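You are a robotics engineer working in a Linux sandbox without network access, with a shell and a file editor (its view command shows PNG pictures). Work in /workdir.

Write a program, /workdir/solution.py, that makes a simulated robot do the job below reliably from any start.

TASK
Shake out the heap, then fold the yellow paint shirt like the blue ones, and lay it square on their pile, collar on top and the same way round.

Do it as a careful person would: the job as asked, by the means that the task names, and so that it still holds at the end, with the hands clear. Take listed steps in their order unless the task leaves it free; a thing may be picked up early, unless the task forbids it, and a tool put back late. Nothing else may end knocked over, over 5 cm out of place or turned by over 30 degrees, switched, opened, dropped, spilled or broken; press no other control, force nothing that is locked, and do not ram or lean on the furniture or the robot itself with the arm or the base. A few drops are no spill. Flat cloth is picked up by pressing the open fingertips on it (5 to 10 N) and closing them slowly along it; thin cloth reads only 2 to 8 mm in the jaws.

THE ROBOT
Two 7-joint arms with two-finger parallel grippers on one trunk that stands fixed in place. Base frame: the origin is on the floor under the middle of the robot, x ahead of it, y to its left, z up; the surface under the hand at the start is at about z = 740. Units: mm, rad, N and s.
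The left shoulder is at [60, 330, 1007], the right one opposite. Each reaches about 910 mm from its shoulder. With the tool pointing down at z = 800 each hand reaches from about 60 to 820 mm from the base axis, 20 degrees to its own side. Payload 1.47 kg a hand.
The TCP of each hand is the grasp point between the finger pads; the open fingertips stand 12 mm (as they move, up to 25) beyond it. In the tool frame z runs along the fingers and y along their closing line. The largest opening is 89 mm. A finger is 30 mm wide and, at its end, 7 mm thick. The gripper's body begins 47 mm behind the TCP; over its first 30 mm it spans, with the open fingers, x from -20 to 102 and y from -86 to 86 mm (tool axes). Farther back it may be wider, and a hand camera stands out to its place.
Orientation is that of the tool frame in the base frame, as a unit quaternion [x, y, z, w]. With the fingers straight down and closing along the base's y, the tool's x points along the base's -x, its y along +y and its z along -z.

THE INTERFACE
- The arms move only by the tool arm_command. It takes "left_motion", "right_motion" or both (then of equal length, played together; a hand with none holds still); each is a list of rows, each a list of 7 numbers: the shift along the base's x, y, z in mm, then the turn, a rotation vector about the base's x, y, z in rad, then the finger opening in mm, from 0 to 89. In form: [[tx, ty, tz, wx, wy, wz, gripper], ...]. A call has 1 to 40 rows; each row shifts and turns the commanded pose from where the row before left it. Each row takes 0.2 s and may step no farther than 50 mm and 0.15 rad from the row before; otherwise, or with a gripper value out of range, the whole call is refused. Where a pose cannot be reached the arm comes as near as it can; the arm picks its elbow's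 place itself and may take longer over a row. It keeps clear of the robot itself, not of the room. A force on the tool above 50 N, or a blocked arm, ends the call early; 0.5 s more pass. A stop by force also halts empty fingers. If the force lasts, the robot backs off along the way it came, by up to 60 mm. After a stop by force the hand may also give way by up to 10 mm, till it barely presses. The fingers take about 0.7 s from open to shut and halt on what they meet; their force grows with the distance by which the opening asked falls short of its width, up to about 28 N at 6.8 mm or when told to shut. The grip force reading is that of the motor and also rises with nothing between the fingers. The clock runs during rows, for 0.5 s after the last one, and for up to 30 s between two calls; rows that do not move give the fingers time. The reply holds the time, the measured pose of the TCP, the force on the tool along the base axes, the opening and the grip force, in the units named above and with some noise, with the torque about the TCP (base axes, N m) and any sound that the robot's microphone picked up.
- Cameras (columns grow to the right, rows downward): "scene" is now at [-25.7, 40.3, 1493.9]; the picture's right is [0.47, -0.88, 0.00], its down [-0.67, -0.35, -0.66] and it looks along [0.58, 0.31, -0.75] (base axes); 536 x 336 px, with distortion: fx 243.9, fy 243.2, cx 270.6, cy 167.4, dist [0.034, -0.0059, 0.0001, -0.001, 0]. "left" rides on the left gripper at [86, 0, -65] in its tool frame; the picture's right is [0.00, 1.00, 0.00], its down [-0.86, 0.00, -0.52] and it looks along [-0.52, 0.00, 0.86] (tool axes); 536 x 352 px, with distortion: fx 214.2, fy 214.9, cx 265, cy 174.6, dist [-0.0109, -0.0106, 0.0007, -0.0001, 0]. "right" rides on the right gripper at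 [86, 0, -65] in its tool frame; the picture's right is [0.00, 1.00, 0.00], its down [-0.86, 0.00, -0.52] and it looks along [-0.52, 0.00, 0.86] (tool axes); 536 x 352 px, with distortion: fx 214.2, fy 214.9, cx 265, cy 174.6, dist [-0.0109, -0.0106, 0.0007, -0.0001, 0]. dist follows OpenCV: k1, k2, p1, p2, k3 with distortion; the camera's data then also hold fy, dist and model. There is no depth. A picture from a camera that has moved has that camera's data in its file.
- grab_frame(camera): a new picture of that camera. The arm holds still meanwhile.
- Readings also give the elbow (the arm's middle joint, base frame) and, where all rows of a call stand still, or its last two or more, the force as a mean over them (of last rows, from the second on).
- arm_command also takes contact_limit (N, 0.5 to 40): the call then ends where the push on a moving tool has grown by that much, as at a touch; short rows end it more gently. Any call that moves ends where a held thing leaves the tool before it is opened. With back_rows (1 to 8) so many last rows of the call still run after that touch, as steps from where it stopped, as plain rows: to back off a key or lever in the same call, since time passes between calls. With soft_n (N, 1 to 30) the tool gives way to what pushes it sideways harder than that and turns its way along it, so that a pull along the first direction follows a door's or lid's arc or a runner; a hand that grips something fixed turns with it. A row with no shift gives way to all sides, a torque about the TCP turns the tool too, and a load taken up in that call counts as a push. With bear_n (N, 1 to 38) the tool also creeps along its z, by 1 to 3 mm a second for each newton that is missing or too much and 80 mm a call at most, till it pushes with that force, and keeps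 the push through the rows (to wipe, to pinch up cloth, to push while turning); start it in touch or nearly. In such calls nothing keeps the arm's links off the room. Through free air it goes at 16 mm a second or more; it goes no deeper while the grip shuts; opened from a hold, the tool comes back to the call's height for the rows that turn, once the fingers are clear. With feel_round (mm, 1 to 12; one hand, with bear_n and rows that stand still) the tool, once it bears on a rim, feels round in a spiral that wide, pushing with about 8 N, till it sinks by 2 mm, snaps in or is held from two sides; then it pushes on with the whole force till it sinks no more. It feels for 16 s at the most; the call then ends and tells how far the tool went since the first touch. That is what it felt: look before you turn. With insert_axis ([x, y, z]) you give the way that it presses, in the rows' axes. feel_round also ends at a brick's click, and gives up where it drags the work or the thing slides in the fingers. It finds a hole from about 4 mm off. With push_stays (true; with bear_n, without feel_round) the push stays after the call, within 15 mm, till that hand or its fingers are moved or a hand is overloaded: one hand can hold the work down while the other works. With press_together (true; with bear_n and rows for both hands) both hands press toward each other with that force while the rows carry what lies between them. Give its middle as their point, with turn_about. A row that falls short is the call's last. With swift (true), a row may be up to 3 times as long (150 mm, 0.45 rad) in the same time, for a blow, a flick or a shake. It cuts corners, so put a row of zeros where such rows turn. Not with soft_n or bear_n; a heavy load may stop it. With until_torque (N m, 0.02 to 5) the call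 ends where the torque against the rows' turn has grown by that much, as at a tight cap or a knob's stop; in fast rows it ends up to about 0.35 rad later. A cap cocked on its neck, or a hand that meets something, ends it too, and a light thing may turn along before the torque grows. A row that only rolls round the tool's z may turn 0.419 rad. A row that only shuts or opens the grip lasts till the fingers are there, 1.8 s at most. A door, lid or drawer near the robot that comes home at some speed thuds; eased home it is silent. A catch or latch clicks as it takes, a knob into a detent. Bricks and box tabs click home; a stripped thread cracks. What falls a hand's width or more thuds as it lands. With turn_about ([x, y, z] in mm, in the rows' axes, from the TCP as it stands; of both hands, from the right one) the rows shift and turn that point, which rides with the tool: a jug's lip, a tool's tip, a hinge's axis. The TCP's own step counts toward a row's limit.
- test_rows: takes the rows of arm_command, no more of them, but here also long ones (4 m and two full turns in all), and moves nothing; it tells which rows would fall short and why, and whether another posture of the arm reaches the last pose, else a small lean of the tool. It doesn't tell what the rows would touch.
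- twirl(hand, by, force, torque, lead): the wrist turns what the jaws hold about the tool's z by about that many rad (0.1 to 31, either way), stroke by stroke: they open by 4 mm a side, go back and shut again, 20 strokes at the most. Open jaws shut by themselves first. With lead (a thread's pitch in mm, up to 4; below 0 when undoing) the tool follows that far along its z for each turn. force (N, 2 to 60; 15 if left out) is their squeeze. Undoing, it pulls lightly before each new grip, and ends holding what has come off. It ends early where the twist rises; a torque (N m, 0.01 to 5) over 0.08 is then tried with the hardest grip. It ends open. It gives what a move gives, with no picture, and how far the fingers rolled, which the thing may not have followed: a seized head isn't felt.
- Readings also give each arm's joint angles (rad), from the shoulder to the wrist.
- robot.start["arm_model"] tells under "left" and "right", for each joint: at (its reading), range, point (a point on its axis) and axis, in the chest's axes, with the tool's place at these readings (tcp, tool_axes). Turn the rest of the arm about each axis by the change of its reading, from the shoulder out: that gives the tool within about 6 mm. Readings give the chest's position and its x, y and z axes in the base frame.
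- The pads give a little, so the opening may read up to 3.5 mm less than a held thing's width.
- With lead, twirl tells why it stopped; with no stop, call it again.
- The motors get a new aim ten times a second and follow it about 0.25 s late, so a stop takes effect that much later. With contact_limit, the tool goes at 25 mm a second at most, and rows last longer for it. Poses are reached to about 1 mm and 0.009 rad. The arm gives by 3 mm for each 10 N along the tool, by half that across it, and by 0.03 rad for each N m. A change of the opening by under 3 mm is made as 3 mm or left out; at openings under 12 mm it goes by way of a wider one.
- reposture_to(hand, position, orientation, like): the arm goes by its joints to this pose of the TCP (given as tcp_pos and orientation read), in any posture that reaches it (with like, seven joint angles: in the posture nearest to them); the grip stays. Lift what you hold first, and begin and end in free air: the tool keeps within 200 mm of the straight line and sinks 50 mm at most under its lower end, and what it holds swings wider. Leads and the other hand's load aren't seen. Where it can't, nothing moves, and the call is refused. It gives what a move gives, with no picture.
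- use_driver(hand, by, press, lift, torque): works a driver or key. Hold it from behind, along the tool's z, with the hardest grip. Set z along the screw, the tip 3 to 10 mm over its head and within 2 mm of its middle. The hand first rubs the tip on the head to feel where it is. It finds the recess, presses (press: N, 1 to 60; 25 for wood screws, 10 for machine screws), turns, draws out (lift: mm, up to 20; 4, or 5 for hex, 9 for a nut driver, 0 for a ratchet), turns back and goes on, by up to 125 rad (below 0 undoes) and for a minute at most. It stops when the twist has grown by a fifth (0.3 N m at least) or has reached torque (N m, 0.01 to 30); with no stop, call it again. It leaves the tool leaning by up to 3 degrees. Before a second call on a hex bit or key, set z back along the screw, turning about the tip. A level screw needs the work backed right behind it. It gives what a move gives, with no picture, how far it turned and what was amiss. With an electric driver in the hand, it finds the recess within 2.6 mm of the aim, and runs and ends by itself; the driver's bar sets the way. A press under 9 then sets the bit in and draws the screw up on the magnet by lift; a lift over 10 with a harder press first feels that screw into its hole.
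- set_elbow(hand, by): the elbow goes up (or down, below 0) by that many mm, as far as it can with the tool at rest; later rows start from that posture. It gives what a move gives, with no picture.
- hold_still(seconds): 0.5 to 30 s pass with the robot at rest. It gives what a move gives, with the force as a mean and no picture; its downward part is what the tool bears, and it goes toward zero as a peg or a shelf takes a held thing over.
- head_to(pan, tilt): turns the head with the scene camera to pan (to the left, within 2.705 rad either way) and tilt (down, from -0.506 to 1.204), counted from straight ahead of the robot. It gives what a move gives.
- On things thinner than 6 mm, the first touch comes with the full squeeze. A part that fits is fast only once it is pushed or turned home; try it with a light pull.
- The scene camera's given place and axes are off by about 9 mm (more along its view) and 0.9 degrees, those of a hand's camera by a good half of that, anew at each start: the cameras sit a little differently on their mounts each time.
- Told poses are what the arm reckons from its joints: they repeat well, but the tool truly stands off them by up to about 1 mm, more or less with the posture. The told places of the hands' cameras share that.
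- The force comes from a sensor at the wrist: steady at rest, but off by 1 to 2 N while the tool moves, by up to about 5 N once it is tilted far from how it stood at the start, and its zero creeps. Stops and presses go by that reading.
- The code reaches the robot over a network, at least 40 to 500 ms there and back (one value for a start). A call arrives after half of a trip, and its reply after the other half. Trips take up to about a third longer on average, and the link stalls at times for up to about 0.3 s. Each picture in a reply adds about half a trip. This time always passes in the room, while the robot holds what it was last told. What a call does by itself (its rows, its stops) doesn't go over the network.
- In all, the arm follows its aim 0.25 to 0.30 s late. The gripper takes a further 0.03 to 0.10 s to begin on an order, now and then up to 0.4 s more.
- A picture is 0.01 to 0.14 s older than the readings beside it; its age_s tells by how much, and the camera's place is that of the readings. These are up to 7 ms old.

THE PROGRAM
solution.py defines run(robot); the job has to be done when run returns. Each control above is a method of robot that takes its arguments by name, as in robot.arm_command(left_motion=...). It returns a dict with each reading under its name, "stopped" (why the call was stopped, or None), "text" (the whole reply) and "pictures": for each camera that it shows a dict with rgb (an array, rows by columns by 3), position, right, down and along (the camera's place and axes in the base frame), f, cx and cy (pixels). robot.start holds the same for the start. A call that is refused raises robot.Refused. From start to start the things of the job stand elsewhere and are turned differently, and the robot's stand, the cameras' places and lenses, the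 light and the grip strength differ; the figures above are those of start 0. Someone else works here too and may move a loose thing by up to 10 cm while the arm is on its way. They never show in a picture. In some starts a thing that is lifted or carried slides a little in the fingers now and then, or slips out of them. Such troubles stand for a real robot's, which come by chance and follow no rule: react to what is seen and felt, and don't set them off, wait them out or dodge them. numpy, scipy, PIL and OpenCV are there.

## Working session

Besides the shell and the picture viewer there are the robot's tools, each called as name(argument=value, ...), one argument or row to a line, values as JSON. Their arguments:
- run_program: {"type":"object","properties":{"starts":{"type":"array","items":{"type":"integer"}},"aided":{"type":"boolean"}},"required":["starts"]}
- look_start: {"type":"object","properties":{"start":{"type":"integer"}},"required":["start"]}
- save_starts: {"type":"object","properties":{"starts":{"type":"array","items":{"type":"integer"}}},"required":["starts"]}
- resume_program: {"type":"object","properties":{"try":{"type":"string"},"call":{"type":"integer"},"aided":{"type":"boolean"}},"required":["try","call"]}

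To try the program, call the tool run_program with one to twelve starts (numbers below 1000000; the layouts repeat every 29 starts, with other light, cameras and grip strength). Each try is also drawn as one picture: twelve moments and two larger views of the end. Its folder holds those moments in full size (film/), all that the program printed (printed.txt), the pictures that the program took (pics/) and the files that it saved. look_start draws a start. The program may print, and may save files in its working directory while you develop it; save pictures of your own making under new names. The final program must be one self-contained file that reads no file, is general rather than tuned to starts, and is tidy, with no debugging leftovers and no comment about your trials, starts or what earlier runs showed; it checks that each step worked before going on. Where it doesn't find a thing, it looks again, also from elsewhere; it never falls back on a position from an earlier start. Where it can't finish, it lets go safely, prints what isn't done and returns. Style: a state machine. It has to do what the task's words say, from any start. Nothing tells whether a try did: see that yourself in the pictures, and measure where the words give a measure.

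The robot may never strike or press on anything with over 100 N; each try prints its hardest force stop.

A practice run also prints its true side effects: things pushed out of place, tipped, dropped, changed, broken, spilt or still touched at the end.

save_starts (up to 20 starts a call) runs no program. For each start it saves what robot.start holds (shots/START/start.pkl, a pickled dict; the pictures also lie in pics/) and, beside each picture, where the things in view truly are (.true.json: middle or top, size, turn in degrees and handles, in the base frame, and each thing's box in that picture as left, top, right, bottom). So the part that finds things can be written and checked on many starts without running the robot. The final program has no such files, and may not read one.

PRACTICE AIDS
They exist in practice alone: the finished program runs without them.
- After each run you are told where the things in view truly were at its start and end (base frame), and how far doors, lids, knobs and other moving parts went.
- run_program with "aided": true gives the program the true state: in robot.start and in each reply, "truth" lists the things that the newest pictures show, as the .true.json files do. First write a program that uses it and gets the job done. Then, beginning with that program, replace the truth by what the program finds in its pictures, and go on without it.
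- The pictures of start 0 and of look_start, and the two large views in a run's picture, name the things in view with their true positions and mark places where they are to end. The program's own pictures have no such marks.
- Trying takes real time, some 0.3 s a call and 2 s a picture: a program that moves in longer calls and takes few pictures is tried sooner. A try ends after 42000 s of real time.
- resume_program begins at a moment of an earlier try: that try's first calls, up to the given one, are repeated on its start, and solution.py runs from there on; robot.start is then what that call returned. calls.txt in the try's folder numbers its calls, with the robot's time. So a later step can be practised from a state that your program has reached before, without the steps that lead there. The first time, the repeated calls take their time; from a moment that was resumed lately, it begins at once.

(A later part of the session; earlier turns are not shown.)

```bash
cd /workdir && sed -n 1,520p solution.py
```

```text
"""Shake out the yellow shirt, fold it like the blue ones and lay it on their pile."""
from collections import namedtuple

import cv2
import numpy as np
from scipy.optimize import least_squares
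from scipy.spatial import cKDTree
from scipy.spatial.distance import cdist
from scipy.spatial.transform import Rotation

LEFT, RIGHT = "left", "right"
HANDS = (LEFT, RIGHT)
TABLE = 740.0
PILE_HEIGHT = 42.0
FOLDED = np.array([189.0, 229.0])  # width and length of a folded shirt
rad = np.radians
V = dict()  #DEV
note = lambda *a, **k: None  #DEV


# ---------------------------------------------------------------- plane geometry

def unit(heading):
    return np.array([np.cos(heading), np.sin(heading)])


def heading_of(vector):
    return float(np.arctan2(vector[1], vector[0]))


def wrap(angle, about=0.0, period=2 * np.pi):
    return about + (angle - about + period / 2) % period - period / 2


def length(vector):
    return float(np.linalg.norm(vector))


def axes(heading):
    """Columns: to the right of the heading (u), and along it (v)."""
    c, s = np.cos(heading), np.sin(heading)
    return np.stack([np.stack([s, c], -1), np.stack([-c, s], -1)], -2)


class Frame:
    """A place and a heading on the table."""

    def __init__(self, origin, heading):
        self.origin, self.heading = np.array(origin, float), float(heading)
        self.u, self.v = axes(self.heading).T

    def place(self, *uv):
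        return self.origin + np.squeeze(np.array(uv, float)) @ axes(self.heading).T

    def local(self, xy):
        return (np.asarray(xy, float) - self.origin) @ axes(self.heading)


# ---------------------------------------------------------------- pictures as maps of the table

CELL = 2.0
MAP_ORIGIN = np.array([80.0, -350.0])
GRID_X, GRID_Y = np.meshgrid(np.arange(MAP_ORIGIN[0], 1000, CELL), np.arange(MAP_ORIGIN[1], 950, CELL), indexing="ij")


def to_cell(xy):
    """Column and row in the map."""
    return ((np.asarray(xy, float) - MAP_ORIGIN) / CELL)[..., ::-1]


def from_cell(cell):
    return MAP_ORIGIN + np.asarray(cell, float)[..., ::-1] * CELL


def disc(radius):
    n = 2 * int(round(radius / CELL)) + 1
    return cv2.getStructuringElement(cv2.MORPH_ELLIPSE, (n, n))


def morph(mask, operation, radius):
    return cv2.morphologyEx(mask.astype(np.uint8), operation, disc(radius)) > 0


def depth_in(mask):
    return CELL * cv2.distanceTransform(mask.astype(np.uint8), cv2.DIST_L2, 3)


def largest(mask):
    count, labels, stats, _ = cv2.connectedComponentsWithStats(mask.astype(np.uint8), connectivity=4)
    return labels == 1 + np.argmax(stats[1:, cv2.CC_STAT_AREA]) if count > 1 else np.zeros(mask.shape, bool)


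def contour(mask):
    return max(cv2.findContours(mask.astype(np.uint8), cv2.RETR_EXTERNAL, cv2.CHAIN_APPROX_NONE)[0], key=len)


def filled(cells):
    return cv2.fillPoly(np.zeros(GRID_X.shape, np.uint8), [cells], 1) > 0


def hull_of(mask):
    return filled(cv2.convexHull(cv2.findNonZero(mask.astype(np.uint8))))


def area(mask):
    return float(mask.sum()) * CELL ** 2


def points(mask, every=1):
    part = np.s_[::every, ::every]
    return np.c_[GRID_X[part][mask[part]], GRID_Y[part][mask[part]]]


def resample(polygon, step):
    closed = np.vstack([polygon, polygon[:1]])
    run = np.r_[0, np.cumsum(np.linalg.norm(np.diff(closed, axis=0), axis=1))]
    at = np.arange(step / 2, run[-1], step)
    return np.c_[np.interp(at, run, closed[:, 0]), np.interp(at, run, closed[:, 1])]


def outward_normals(curve, span):
    along = np.roll(curve, -span, 0) - np.roll(curve, span, 0)
    normals = np.c_[along[:, 1], -along[:, 0]] / (np.linalg.norm(along, axis=1)[:, None] + 1e-9)
    return normals * np.sign(np.sum(normals * (curve - curve.mean(0))))


class TopView:
    """A picture projected onto a level plane, with its colours balanced on the grey table."""

    def __init__(self, picture, height):
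        ray = np.stack([GRID_X, GRID_Y, np.full_like(GRID_X, height)], -1) - picture["position"]
        depth = np.maximum(ray @ picture["along"], 1e-3)
        x, y = ray @ picture["right"] / depth, ray @ picture["down"] / depth
        k1, k2, p1, p2, k3 = picture.get("dist", [0] * 5)
        r2 = np.minimum(x * x + y * y, 3.2)
        gain = 1 + r2 * (k1 + r2 * (k2 + r2 * k3))
        col = picture["f"] * (x * gain + 2 * p1 * x * y + p2 * (r2 + 2 * x * x)) + picture["cx"]
        row = picture.get("fy", picture["f"]) * (y * gain + p1 * (r2 + 2 * y * y) + 2 * p2 * x * y) + picture["cy"]
        rows, cols = picture["rgb"].shape[:2]
        self.seen = (r2 < 3.2) & (col > 0) & (col < cols - 1) & (row > 0) & (row < rows - 1)
        col, row = (np.where(self.seen, a, -9).astype(np.float32) for a in (col, row))
        self.rgb = cv2.remap(np.ascontiguousarray(picture["rgb"]), col, row, cv2.INTER_LINEAR)
        colour = self.rgb.astype(np.float32) + 1
        high, low = colour.max(-1), colour.min(-1)
        grey = self.seen & (high > 70) & (high < 253) & (low > 0.72 * high)
        colour /= np.median(colour[grey], axis=0) if grey.sum() > 500 else 170.0
        r, g, b = np.moveaxis(colour, -1, 0)
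        self.light = colour.mean(-1)
        self.yellow = self.seen & (b < 0.66 * g) & (g > 0.76 * r) & (g < 1.08 * r) & (g > 0.13)
        self.purple = self.seen & (b > 1.12 * g) & (r > 0.95 * g) & (b > 0.2)
        self.blue = self.seen & (b > 1.45 * r) & (g > 1.15 * r) & (b > 0.12)


def find_front_edge(picture):
    """The x of the table's near edge: the first step in brightness on the way toward the robot."""
    view = TopView(picture, TABLE)
    x, y = picture["position"][:2]
    band = np.abs(GRID_Y[0] - y) < 170
    usable = (view.seen & ~morph(view.yellow, cv2.MORPH_DILATE, 8))[:, band]
    light = np.log(cv2.blur(view.light, (5, 1))[:, band])
    for row in range(int(to_cell([x - 80, y])[1]), 3, -1):
        both = usable[row - 3] & usable[row + 3]
        if both.sum() > 40 and abs(np.median((light[row + 3] - light[row - 3])[both])) > 0.12:
            return float(GRID_X[row - 2, 0])
    return None


def find_pile(picture):
    """The middle of the blue pile, headed toward its collars."""
    footprint, ink = np.ones(GRID_X.shape, bool), None
    for height in (TABLE + 6, TABLE + PILE_HEIGHT - 3):
        view = TopView(picture, height)
        blue = largest(morph(morph(view.blue, cv2.MORPH_OPEN, 4), cv2.MORPH_CLOSE, 8))
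        if area(blue) < 12000:
            return None
        hull = hull_of(blue)
        if (morph(hull, cv2.MORPH_DILATE, 4) & ~view.seen).any():
            return None
        footprint &= hull
        ink = view.purple & hull
    if area(ink) < 500 or not 30000 < area(footprint) < 60000:
        return None
    middle, _, turn = cv2.minAreaRect(points(footprint).astype(np.float32))
    return Frame(middle, wrap(rad(turn), heading_of(middle - points(ink).mean(0)), np.pi / 2))


# ---------------------------------------------------------------- how the hand camera sits on its mount

MOUNT_PLAY = np.r_[[3.0] * 3, [rad(0.3)] * 3]  # likely shift and turn, in the camera's axes


def camera_axes(picture):
    return np.array([picture[name] for name in ("right", "down", "along")], float)


def remounted(picture, error):
    """A picture with its camera's place and axes corrected."""
    told = camera_axes(picture)
    right, down, along = Rotation.from_rotvec(error[3:]).as_matrix().T @ told
    return {**picture, "position": picture["position"] + error[:3] @ told, "right": right, "down": down, "along": along}


def match_marks(pictures, front):
    """Where the same paint marks on the table appear in two pictures."""
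    marks, bare = [], GRID_X > front + 20
    for view in (TopView(picture, TABLE) for picture in pictures):
        colour = np.log(view.rgb + 20.0).astype(np.float32)
        marks.append(cv2.GaussianBlur(colour, (0, 0), 1.2) - cv2.GaussianBlur(colour, (0, 0), 6))
        bare &= view.seen & morph(np.abs(np.log(view.light)) < 0.4, cv2.MORPH_CLOSE, 14)
        bare &= ~morph(view.yellow | view.blue, cv2.MORPH_OPEN, 10)
    bare = np.pad(morph(bare, cv2.MORPH_ERODE, 22)[30:-30, 30:-30], 30).astype(np.uint8)
    spots = cv2.goodFeaturesToTrack(np.linalg.norm(marks[1], axis=-1), 120, 0.01, 8, mask=bare, blockSize=5)
    pairs = []
    for col, row in [] if spots is None else spots[:, 0].astype(int):
        wide, narrow = (m[row - n:row + n + 1, col - n:col + n + 1] for m, n in zip(marks, (28, 10)))
        match = cv2.resize(cv2.matchTemplate(wide, narrow, cv2.TM_CCOEFF_NORMED), None, fx=5, fy=5, interpolation=cv2.INTER_CUBIC)
        _, best, _, at = cv2.minMaxLoc(match)
        if best > 0.65:
            pairs.append(from_cell([(np.array(at) - 2) / 5 - 18 + (col, row), (col, row)]))
    return np.reshape(pairs, (-1, 2, 2))


def find_mount_error(pictures, front):
    """The correction that makes two pictures of one hand camera agree about the table."""
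    pairs = match_marks(pictures, front)

    def on_table(picture, xy, error):
        true = remounted(picture, error)
        rays = (np.c_[xy, np.full(len(xy), TABLE)] - picture["position"]) @ camera_axes(picture).T @ camera_axes(true)
        return true["position"][:2] + rays[:, :2] * (TABLE - true["position"][2]) / rays[:, 2:]

    def gaps(shares):
        return np.subtract(*[on_table(picture, pairs[:, k], shares * MOUNT_PLAY) for k, picture in enumerate(pictures)])

    shares = np.zeros(6)
    for tolerance in (15, 6, 3, 1.5, 1.5):
        weights = 0.5 / np.sqrt(1 + (np.linalg.norm(gaps(shares), axis=1, keepdims=True) / tolerance) ** 4)
        shares = least_squares(lambda s: np.r_[(gaps(s) * weights).ravel(), s], shares).x
    agreeing = np.sum(np.linalg.norm(gaps(shares), axis=1) < 2)
    return shares * MOUNT_PLAY if agreeing >= 10 else np.zeros(6)


# ---------------------------------------------------------------- the shirt

# Outline of the flat shirt: u across from its middle, v up from the hem.
HEM_CORNER, ARMPIT, CUFF, SLEEVE_TIP, NECK_POINT = np.array([(145., 0), (159, 252), (200, 237), (253, 318), (57, 428)])
HALF_PATTERN = np.array([(0, 0), HEM_CORNER, ARMPIT, CUFF, SLEEVE_TIP, (135, 383), NECK_POINT, (30, 419), (0, 416)])
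PATTERN = np.vstack([HALF_PATTERN, HALF_PATTERN[-2:0:-1] * [-1, 1]])
RIM = resample(PATTERN, 12)
RIM_NORMALS = outward_normals(RIM, 1)
RIM_WEIGHTS = 1 + 1.5 * (np.linalg.norm(np.abs(RIM) - CUFF, axis=1) < 70)
PATTERN_CORNERS = [(HEM_CORNER, 135), (CUFF, 107), (SLEEVE_TIP, 197), (NECK_POINT, 262)]
PATTERN_MARGIN = np.array([350, 90])
OFF_PATTERN = depth_in(
    cv2.fillPoly(np.ones((300, 350), np.uint8), [np.round((PATTERN + PATTERN_MARGIN) / CELL).astype(np.int32)], 0))
HEM_GRIP = np.array([121.0, 23.0])
SLEEVE_GRIP = np.array([222.0, 312.0])

# A rectangle fitted to folded cloth: a frame at the middle of its lower end, its measures,
# how far the cloth sticks out of it and how much of it the cloth covers.
Box = namedtuple("Box", "frame width length bulge fill")


class Corner:
    def __init__(self, place, inward, bluntness):
        self.place, self.inward, self.bluntness = place, inward / length(inward), bluntness

    def inside(self, depth):
        return self.place + depth * self.inward


class Shirt:
    """The yellow shirt's silhouette in one picture."""

    def __init__(self, picture, height=TABLE + 5):
        view = self.view = TopView(picture, height)
        cloth = morph(morph(view.yellow, cv2.MORPH_CLOSE, 3), cv2.MORPH_OPEN, 5)
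        cloth &= largest(morph(cloth, cv2.MORPH_DILATE, 10))
        self.found = area(cloth) > 6000
        if not self.found:
            return
        ink = morph(morph((view.purple | view.blue) & hull_of(cloth) & ~cloth, cv2.MORPH_CLOSE, 8), cv2.MORPH_OPEN, 10)
        self.mask = filled(contour(largest(morph(cloth | ink, cv2.MORPH_CLOSE, 5))))
        self.area = area(self.mask)
        self.ink = view.purple & morph(self.mask, cv2.MORPH_ERODE, 10)
        self.edge = resample(from_cell(contour(self.mask)[:, 0]), 4)
        self.corners = self.find_corners()

    def find_corners(self, radius=45):
        """Convex corners of the silhouette, the sharpest first."""
        kernel = disc(radius).astype(np.float32) / disc(radius).sum()
        col, row = np.round(to_cell(self.edge)).astype(int).T
        share, x, y = (cv2.filter2D((self.mask * a).astype(np.float32), -1, kernel)[row, col] for a in (1, GRID_X, GRID_Y))
        corners = []
        for i in np.argsort(share):
            sharpest_here = share[i] <= share[np.arange(i - 4, i + 5) % len(share)].min()
            if share[i] < 0.43 and sharpest_here and all(length(self.edge[i] - c.place) > radius for c in corners):
                corners.append(Corner(self.edge[i], np.array([x[i], y[i]]) / share[i] - self.edge[i], float(share[i])))
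        return corners

    def fit_pattern(self, likely_heading=None):
        """Lay the flat pattern on the silhouette: its frame, a score to 1, and each rim point's misfit."""
        normal_weight = 30.0
        tree = cKDTree(np.c_[self.edge, normal_weight * outward_normals(self.edge, 3)])
        body = points(self.mask, 6)
        poses = []
        for corner in self.corners[:9]:
            for uv, bisector in PATTERN_CORNERS:
                for side in (1, -1):
                    for turn in (-0.25, 0, 0.25):
                        heading = heading_of(corner.inward) - side * rad(bisector - 90) + turn
                        poses.append([*(corner.place - axes(heading) @ (uv * [side, 1])), heading])
        poses = np.array(poses or [[*body.mean(0), 0]])
        for width in (28, 24, 20, 16, 14, 12, 12, 12, None):
            turns = axes(poses[:, 2])
            rim = poses[:, None, :2] + np.einsum("nij,kj->nki", turns, RIM)
            normals = np.einsum("nij,kj->nki", turns, RIM_NORMALS)
            misfit, nearest = tree.query(np.concatenate([rim, normal_weight * normals], -1), distance_upper_bound=70)
            misfit, nearest = np.minimum(misfit, 100), np.minimum(nearest, len(self.edge) - 1)
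            if width is None:
                break
            weight = RIM_WEIGHTS * np.exp(-0.5 * (misfit / width) ** 2)
            middle = rim.mean(1)
            arm = (rim - middle[:, None]) / 200
            slope = np.dstack([normals, arm[..., 0] * normals[..., 1] - arm[..., 1] * normals[..., 0]])
            gap = ((self.edge[nearest] - rim) * normals).sum(-1)
            step = np.linalg.solve(np.einsum("nk,nki,nkj->nij", weight, slope, slope) + np.eye(3),
                                   np.einsum("nk,nki,nk->ni", weight, slope, gap)[..., None])[..., 0]
            poses[:, 2] += step[:, 2] / 200
            poses[:, :2] = middle + step[:, :2] - axes(poses[:, 2]) @ RIM.mean(0)
        inside = np.einsum("nki,nij->nkj", body[None] - poses[:, None, :2], turns)
        col, row = np.moveaxis(np.round((inside + PATTERN_MARGIN) / CELL).astype(int), -1, 0)
        off = OFF_PATTERN[np.clip(row, 0, 299), np.clip(col, 0, 349)]
        scores = np.average(np.exp(-0.5 * (misfit / 13) ** 2), 1, RIM_WEIGHTS) - 0.7 * np.clip((off - 8) / 30, 0, 1).mean(1)
        unlikely = 0 if likely_heading is None else np.abs(wrap(poses[:, 2] - likely_heading)) > rad(25)
        best = int(np.argmax(scores - 0.15 * unlikely))
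        return Frame(poses[best, :2], wrap(poses[best, 2], rad(90))), float(scores[best]), misfit[best]

    def nearest_edge(self, xy):
        return self.edge[np.argmin(np.linalg.norm(self.edge - xy, axis=1))]

    def nearest_inside(self, xy, depth):
        """The point nearest to a given one that has cloth all round it."""
        depths = depth_in(self.mask)
        inner = points(depths >= min(depth, depths.max()))
        return inner[np.argmin(np.linalg.norm(inner - xy, axis=1))]

    def span(self, frame, axis, at, band=12):
        """Where the silhouette begins and ends along one axis of a frame, at a value of the other."""
        uv = frame.local(self.edge)
        values = uv[np.abs(uv[:, 1 - axis] - at) < band, axis]
        return (values.min(), values.max()) if len(values) else (0.0, 0.0)

    def box(self, heading):
        """The rectangle that fits the silhouette, lengthwise near a heading."""
        frame = Frame(self.edge.mean(0), heading)
        for _ in range(3):
            v = frame.local(self.edge)[:, 1]
            levels = np.linspace(v.min() + 30, v.max() - 55, 15)
            spans = np.array([self.span(frame, 0, level, 5) for level in levels])
            slope, shift = np.polyfit(levels, spans.mean(1), 1)
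            frame = Frame(frame.place(shift, 0), frame.heading - np.arctan(slope))
        start = np.median([self.span(frame, 1, u, 5)[0] for u in range(-50, 51, 10)])
        frame = Frame(frame.place(0, start), frame.heading)
        u, v = frame.local(self.edge).T
        width = float(np.median(np.ptp(spans, axis=1)))
        bulge = max(np.abs(u).max() - width / 2, -v.min())
        return Box(frame, width, float(v.max()), float(bulge), self.area / max(width * v.max(), 1))


# ---------------------------------------------------------------- the arms

SHOULDER = {LEFT: np.array([60.0, 330.0, 1007.0]), RIGHT: np.array([60.0, -330.0, 1007.0])}
TIP = 24.0  # the shut fingertips stand this far beyond the TCP
EASY_STRETCH, FULL_STRETCH = 618.0, 628.0  # from the shoulder to the wrist
GAPE = 46.0
# Balls round the gripper, its camera and the wrist: x, y, z in the tool frame, and the radius.
BULK = np.array([(0, 40, -30, 28), (0, -40, -30, 28), (0, 0, -100, 57), (87, 0, -66, 21), (-52, 0, -90, 26),
                 (0, 0, -190, 50), (0, 0, -260, 60)])

# An open hand just above the cloth. Where sweep is not zero, the finger on that side stays put
# while the other one sweeps the cloth's edge up to it.
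Grasp = namedtuple("Grasp", "pose sweep")


class Interrupted(Exception):
    """A step did not go as planned."""


def tool_turn(spin, lean):
    return Rotation.from_rotvec([lean[1], -lean[0], 0]) * Rotation.from_euler("z", spin) * Rotation.from_euler("x", np.pi)


def bearing(hand, xy):
    return heading_of(np.asarray(xy)[:2] - SHOULDER[hand][:2])


def stretch(hand, tip, lean):
    tilt = length(lean)
    along = np.r_[np.sinc(tilt / np.pi) * np.asarray(lean), -np.cos(tilt)]
    wrist = np.asarray(tip) - (247 + TIP) * along - SHOULDER[hand]
    return float(np.hypot(length(wrist - (wrist @ along) * along) - 76, wrist @ along))


def least_lean(hand, tip, wanted=(0, 0), limit=EASY_STRETCH):
    """The lean of the fingers nearest to a wanted one with which the arm reaches a point."""
    leans = [wanted + tilt * unit(bearing(hand, tip)) for tilt in rad(np.arange(0, 80, 2))]
    return min(leans, key=lambda lean: max(stretch(hand, tip, lean), limit))


def far_limit(y):
    """How far ahead the right hand can hold cloth up at this y."""
    return SHOULDER[RIGHT][0] + np.sqrt(max(800 ** 2 - (y - SHOULDER[RIGHT][1]) ** 2, 300 ** 2))


class Pose:
    """A hand's fingertip point, the heading of its camera side, the lean of its fingers and their opening."""

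    def __init__(self, hand, tip, spin, opening, lean=None):
        self.hand, self.tip, self.spin, self.opening = hand, np.array(tip, float), float(spin), float(opening)
        self.lean = least_lean(hand, self.tip) if lean is None else np.array(lean, float)
        self.turn = tool_turn(self.spin, self.lean)
        self.tcp = self.tip - TIP * self.turn.as_matrix()[:, 2]
        self.height = self.tip[2] - TABLE

    def to(self, xy, height, spin=None, opening=None, lean=None):
        """This hand at another place; the height counts from the table."""
        return Pose(self.hand, [*xy[:2], TABLE + height], self.spin if spin is None else spin,
                    self.opening if opening is None else opening, lean)

    def shifted(self, x=0.0, y=0.0, z=0.0, opening=None):
        tip = self.tip + [x, y, z]
        lean = self.lean if stretch(self.hand, tip, self.lean) < FULL_STRETCH + 6 else None
        return Pose(self.hand, tip, self.spin, self.opening if opening is None else opening, lean)

    def toward(self, other, share):
        def mix(a, b):
            return a + (b - a) * share

        return Pose(self.hand, mix(self.tip, other.tip), mix(self.spin, other.spin), other.opening, mix(self.lean, other.lean))

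    def row_to(self, other):
        return np.r_[other.tcp - self.tcp, (other.turn * self.turn.inv()).as_rotvec(), other.opening]

    def fingertips(self):
        return [self.tip[:2] + side * self.opening / 2 * unit(self.spin + np.pi / 2) for side in (1, -1)]


def plan_grasp(hand, xy, ridge, inward=None, turn=0.0):
    """A pinch at a point that raises a fold along a heading, or None where the hand does not reach.

    With an inward direction it sweeps up the cloth's edge. The wrist is left room to turn the cloth afterwards.
    """
    outward = bearing(hand, xy)
    wanted = wrap(ridge, outward - turn / 2, np.pi)
    best, least = None, np.inf
    for share in (0, 0.25, 0.5, 0.75, 1):
        spin = wanted + share * wrap(outward - wanted, 0, np.pi)
        ahead, across = unit(wrap(spin, outward, np.pi)), unit(spin + np.pi / 2)
        sweep = np.zeros(2) if inward is None else across * (across @ inward)
        for tilt in rad(np.arange(0, 37, 3)):
            end = np.array([*(xy + min(12, 50 * tilt) * ahead), TABLE + 7 + 15 * np.sin(tilt)])
            start, effort = end - [*(sweep * GAPE / 2), 0], tilt + 0.4 * abs(spin - wanted)
            if effort < least and all(stretch(hand, tip, tilt * ahead) <= FULL_STRETCH + 2 for tip in (start, end)):
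                best, least = Grasp(Pose(hand, start, spin, GAPE, tilt * ahead), sweep), effort
    return best


def hands_clear(left, right):
    """Whether two poses keep the grippers apart and the arms uncrossed."""
    balls = [pose.tcp + pose.turn.apply(BULK[:, :3]) for pose in (left, right)]
    gap = (cdist(*balls) - BULK[:, 3] - BULK[:, 3:]).min()
    line = np.degrees(wrap(heading_of(left.tip - right.tip), rad(90)))
    return gap > 18 and -25 < line < 205 and length(left.tip - right.tip) > (170 if 30 < line < 130 else 232)


class Pair:
    """Both hands side by side on one end of the folded cloth, leaning away from each other."""

    def __init__(self, middle, across, half, inward, gape, cant):
        """Across heads from the right hand to the left; cant lowers the finger that sweeps."""
        self.half, self.grasps = half, []
        for hand, side, tilts in ((LEFT, 1, [-16]), (RIGHT, -1, range(22, 41, 3))):
            for tilt in rad(tilts):
                height = 10 + 15 * abs(np.sin(tilt)) + gape / 2 * np.sin(cant)
                tip = [*(middle + side * half * unit(across) - inward * gape / 2), TABLE + height]
                lean = tilt * unit(across) + cant * inward
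                if stretch(hand, tip, lean) <= FULL_STRETCH:
                    break
            pose = Pose(hand, tip, wrap(across, rad(45)), gape, least_lean(hand, tip, lean, FULL_STRETCH))
            self.grasps.append(Grasp(pose, inward))

    def at(self, middle, across, height, dodge=0.0):
        """The shut hands elsewhere; dodge leans the right wrist back, out from under the left forearm."""
        poses = []
        for hand, side, tilt, roll in ((LEFT, 1, rad(-16), 0), (RIGHT, -1, rad(22), dodge)):
            tip = [*(middle + side * self.half * unit(across)), TABLE + height]
            lean = tilt * unit(across) + roll * unit(across + np.pi / 2)
            poses.append(Pose(hand, tip, wrap(across, rad(45)), 0, least_lean(hand, tip, lean, FULL_STRETCH)))
        return poses


class Arms:
    """Turns poses into rows, and keeps track of where the hands were sent."""

    def __init__(self, robot):
        self.robot, self.reading, self.pose = robot, robot.start, {}
        for hand, way in ((LEFT, 1), (RIGHT, -1)):
            wrist = way * self.reading[hand + "_joint angles"][6]
            self.measure(hand, bearing(hand, self.reading[hand + "_tcp_pos"]) + wrist, self.reading[hand + "_width"])

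    def measure(self, hand, spin_near, opening):
        turn = Rotation.from_quat(self.reading[hand + "_orientation"])
        along = turn.as_matrix()[:, 2]
        lean = along[:2] / np.sinc(np.arccos(np.clip(-along[2], -1, 1)) / np.pi)
        spin = heading_of((Rotation.from_rotvec([-lean[1], lean[0], 0]) * turn).as_matrix()[:, 0])
        tip = np.array(self.reading[hand + "_tcp_pos"]) + TIP * along
        self.pose[hand] = Pose(hand, tip, wrap(spin, spin_near), min(opening, 89), lean)

    def path_through(self, hands, stations):
```

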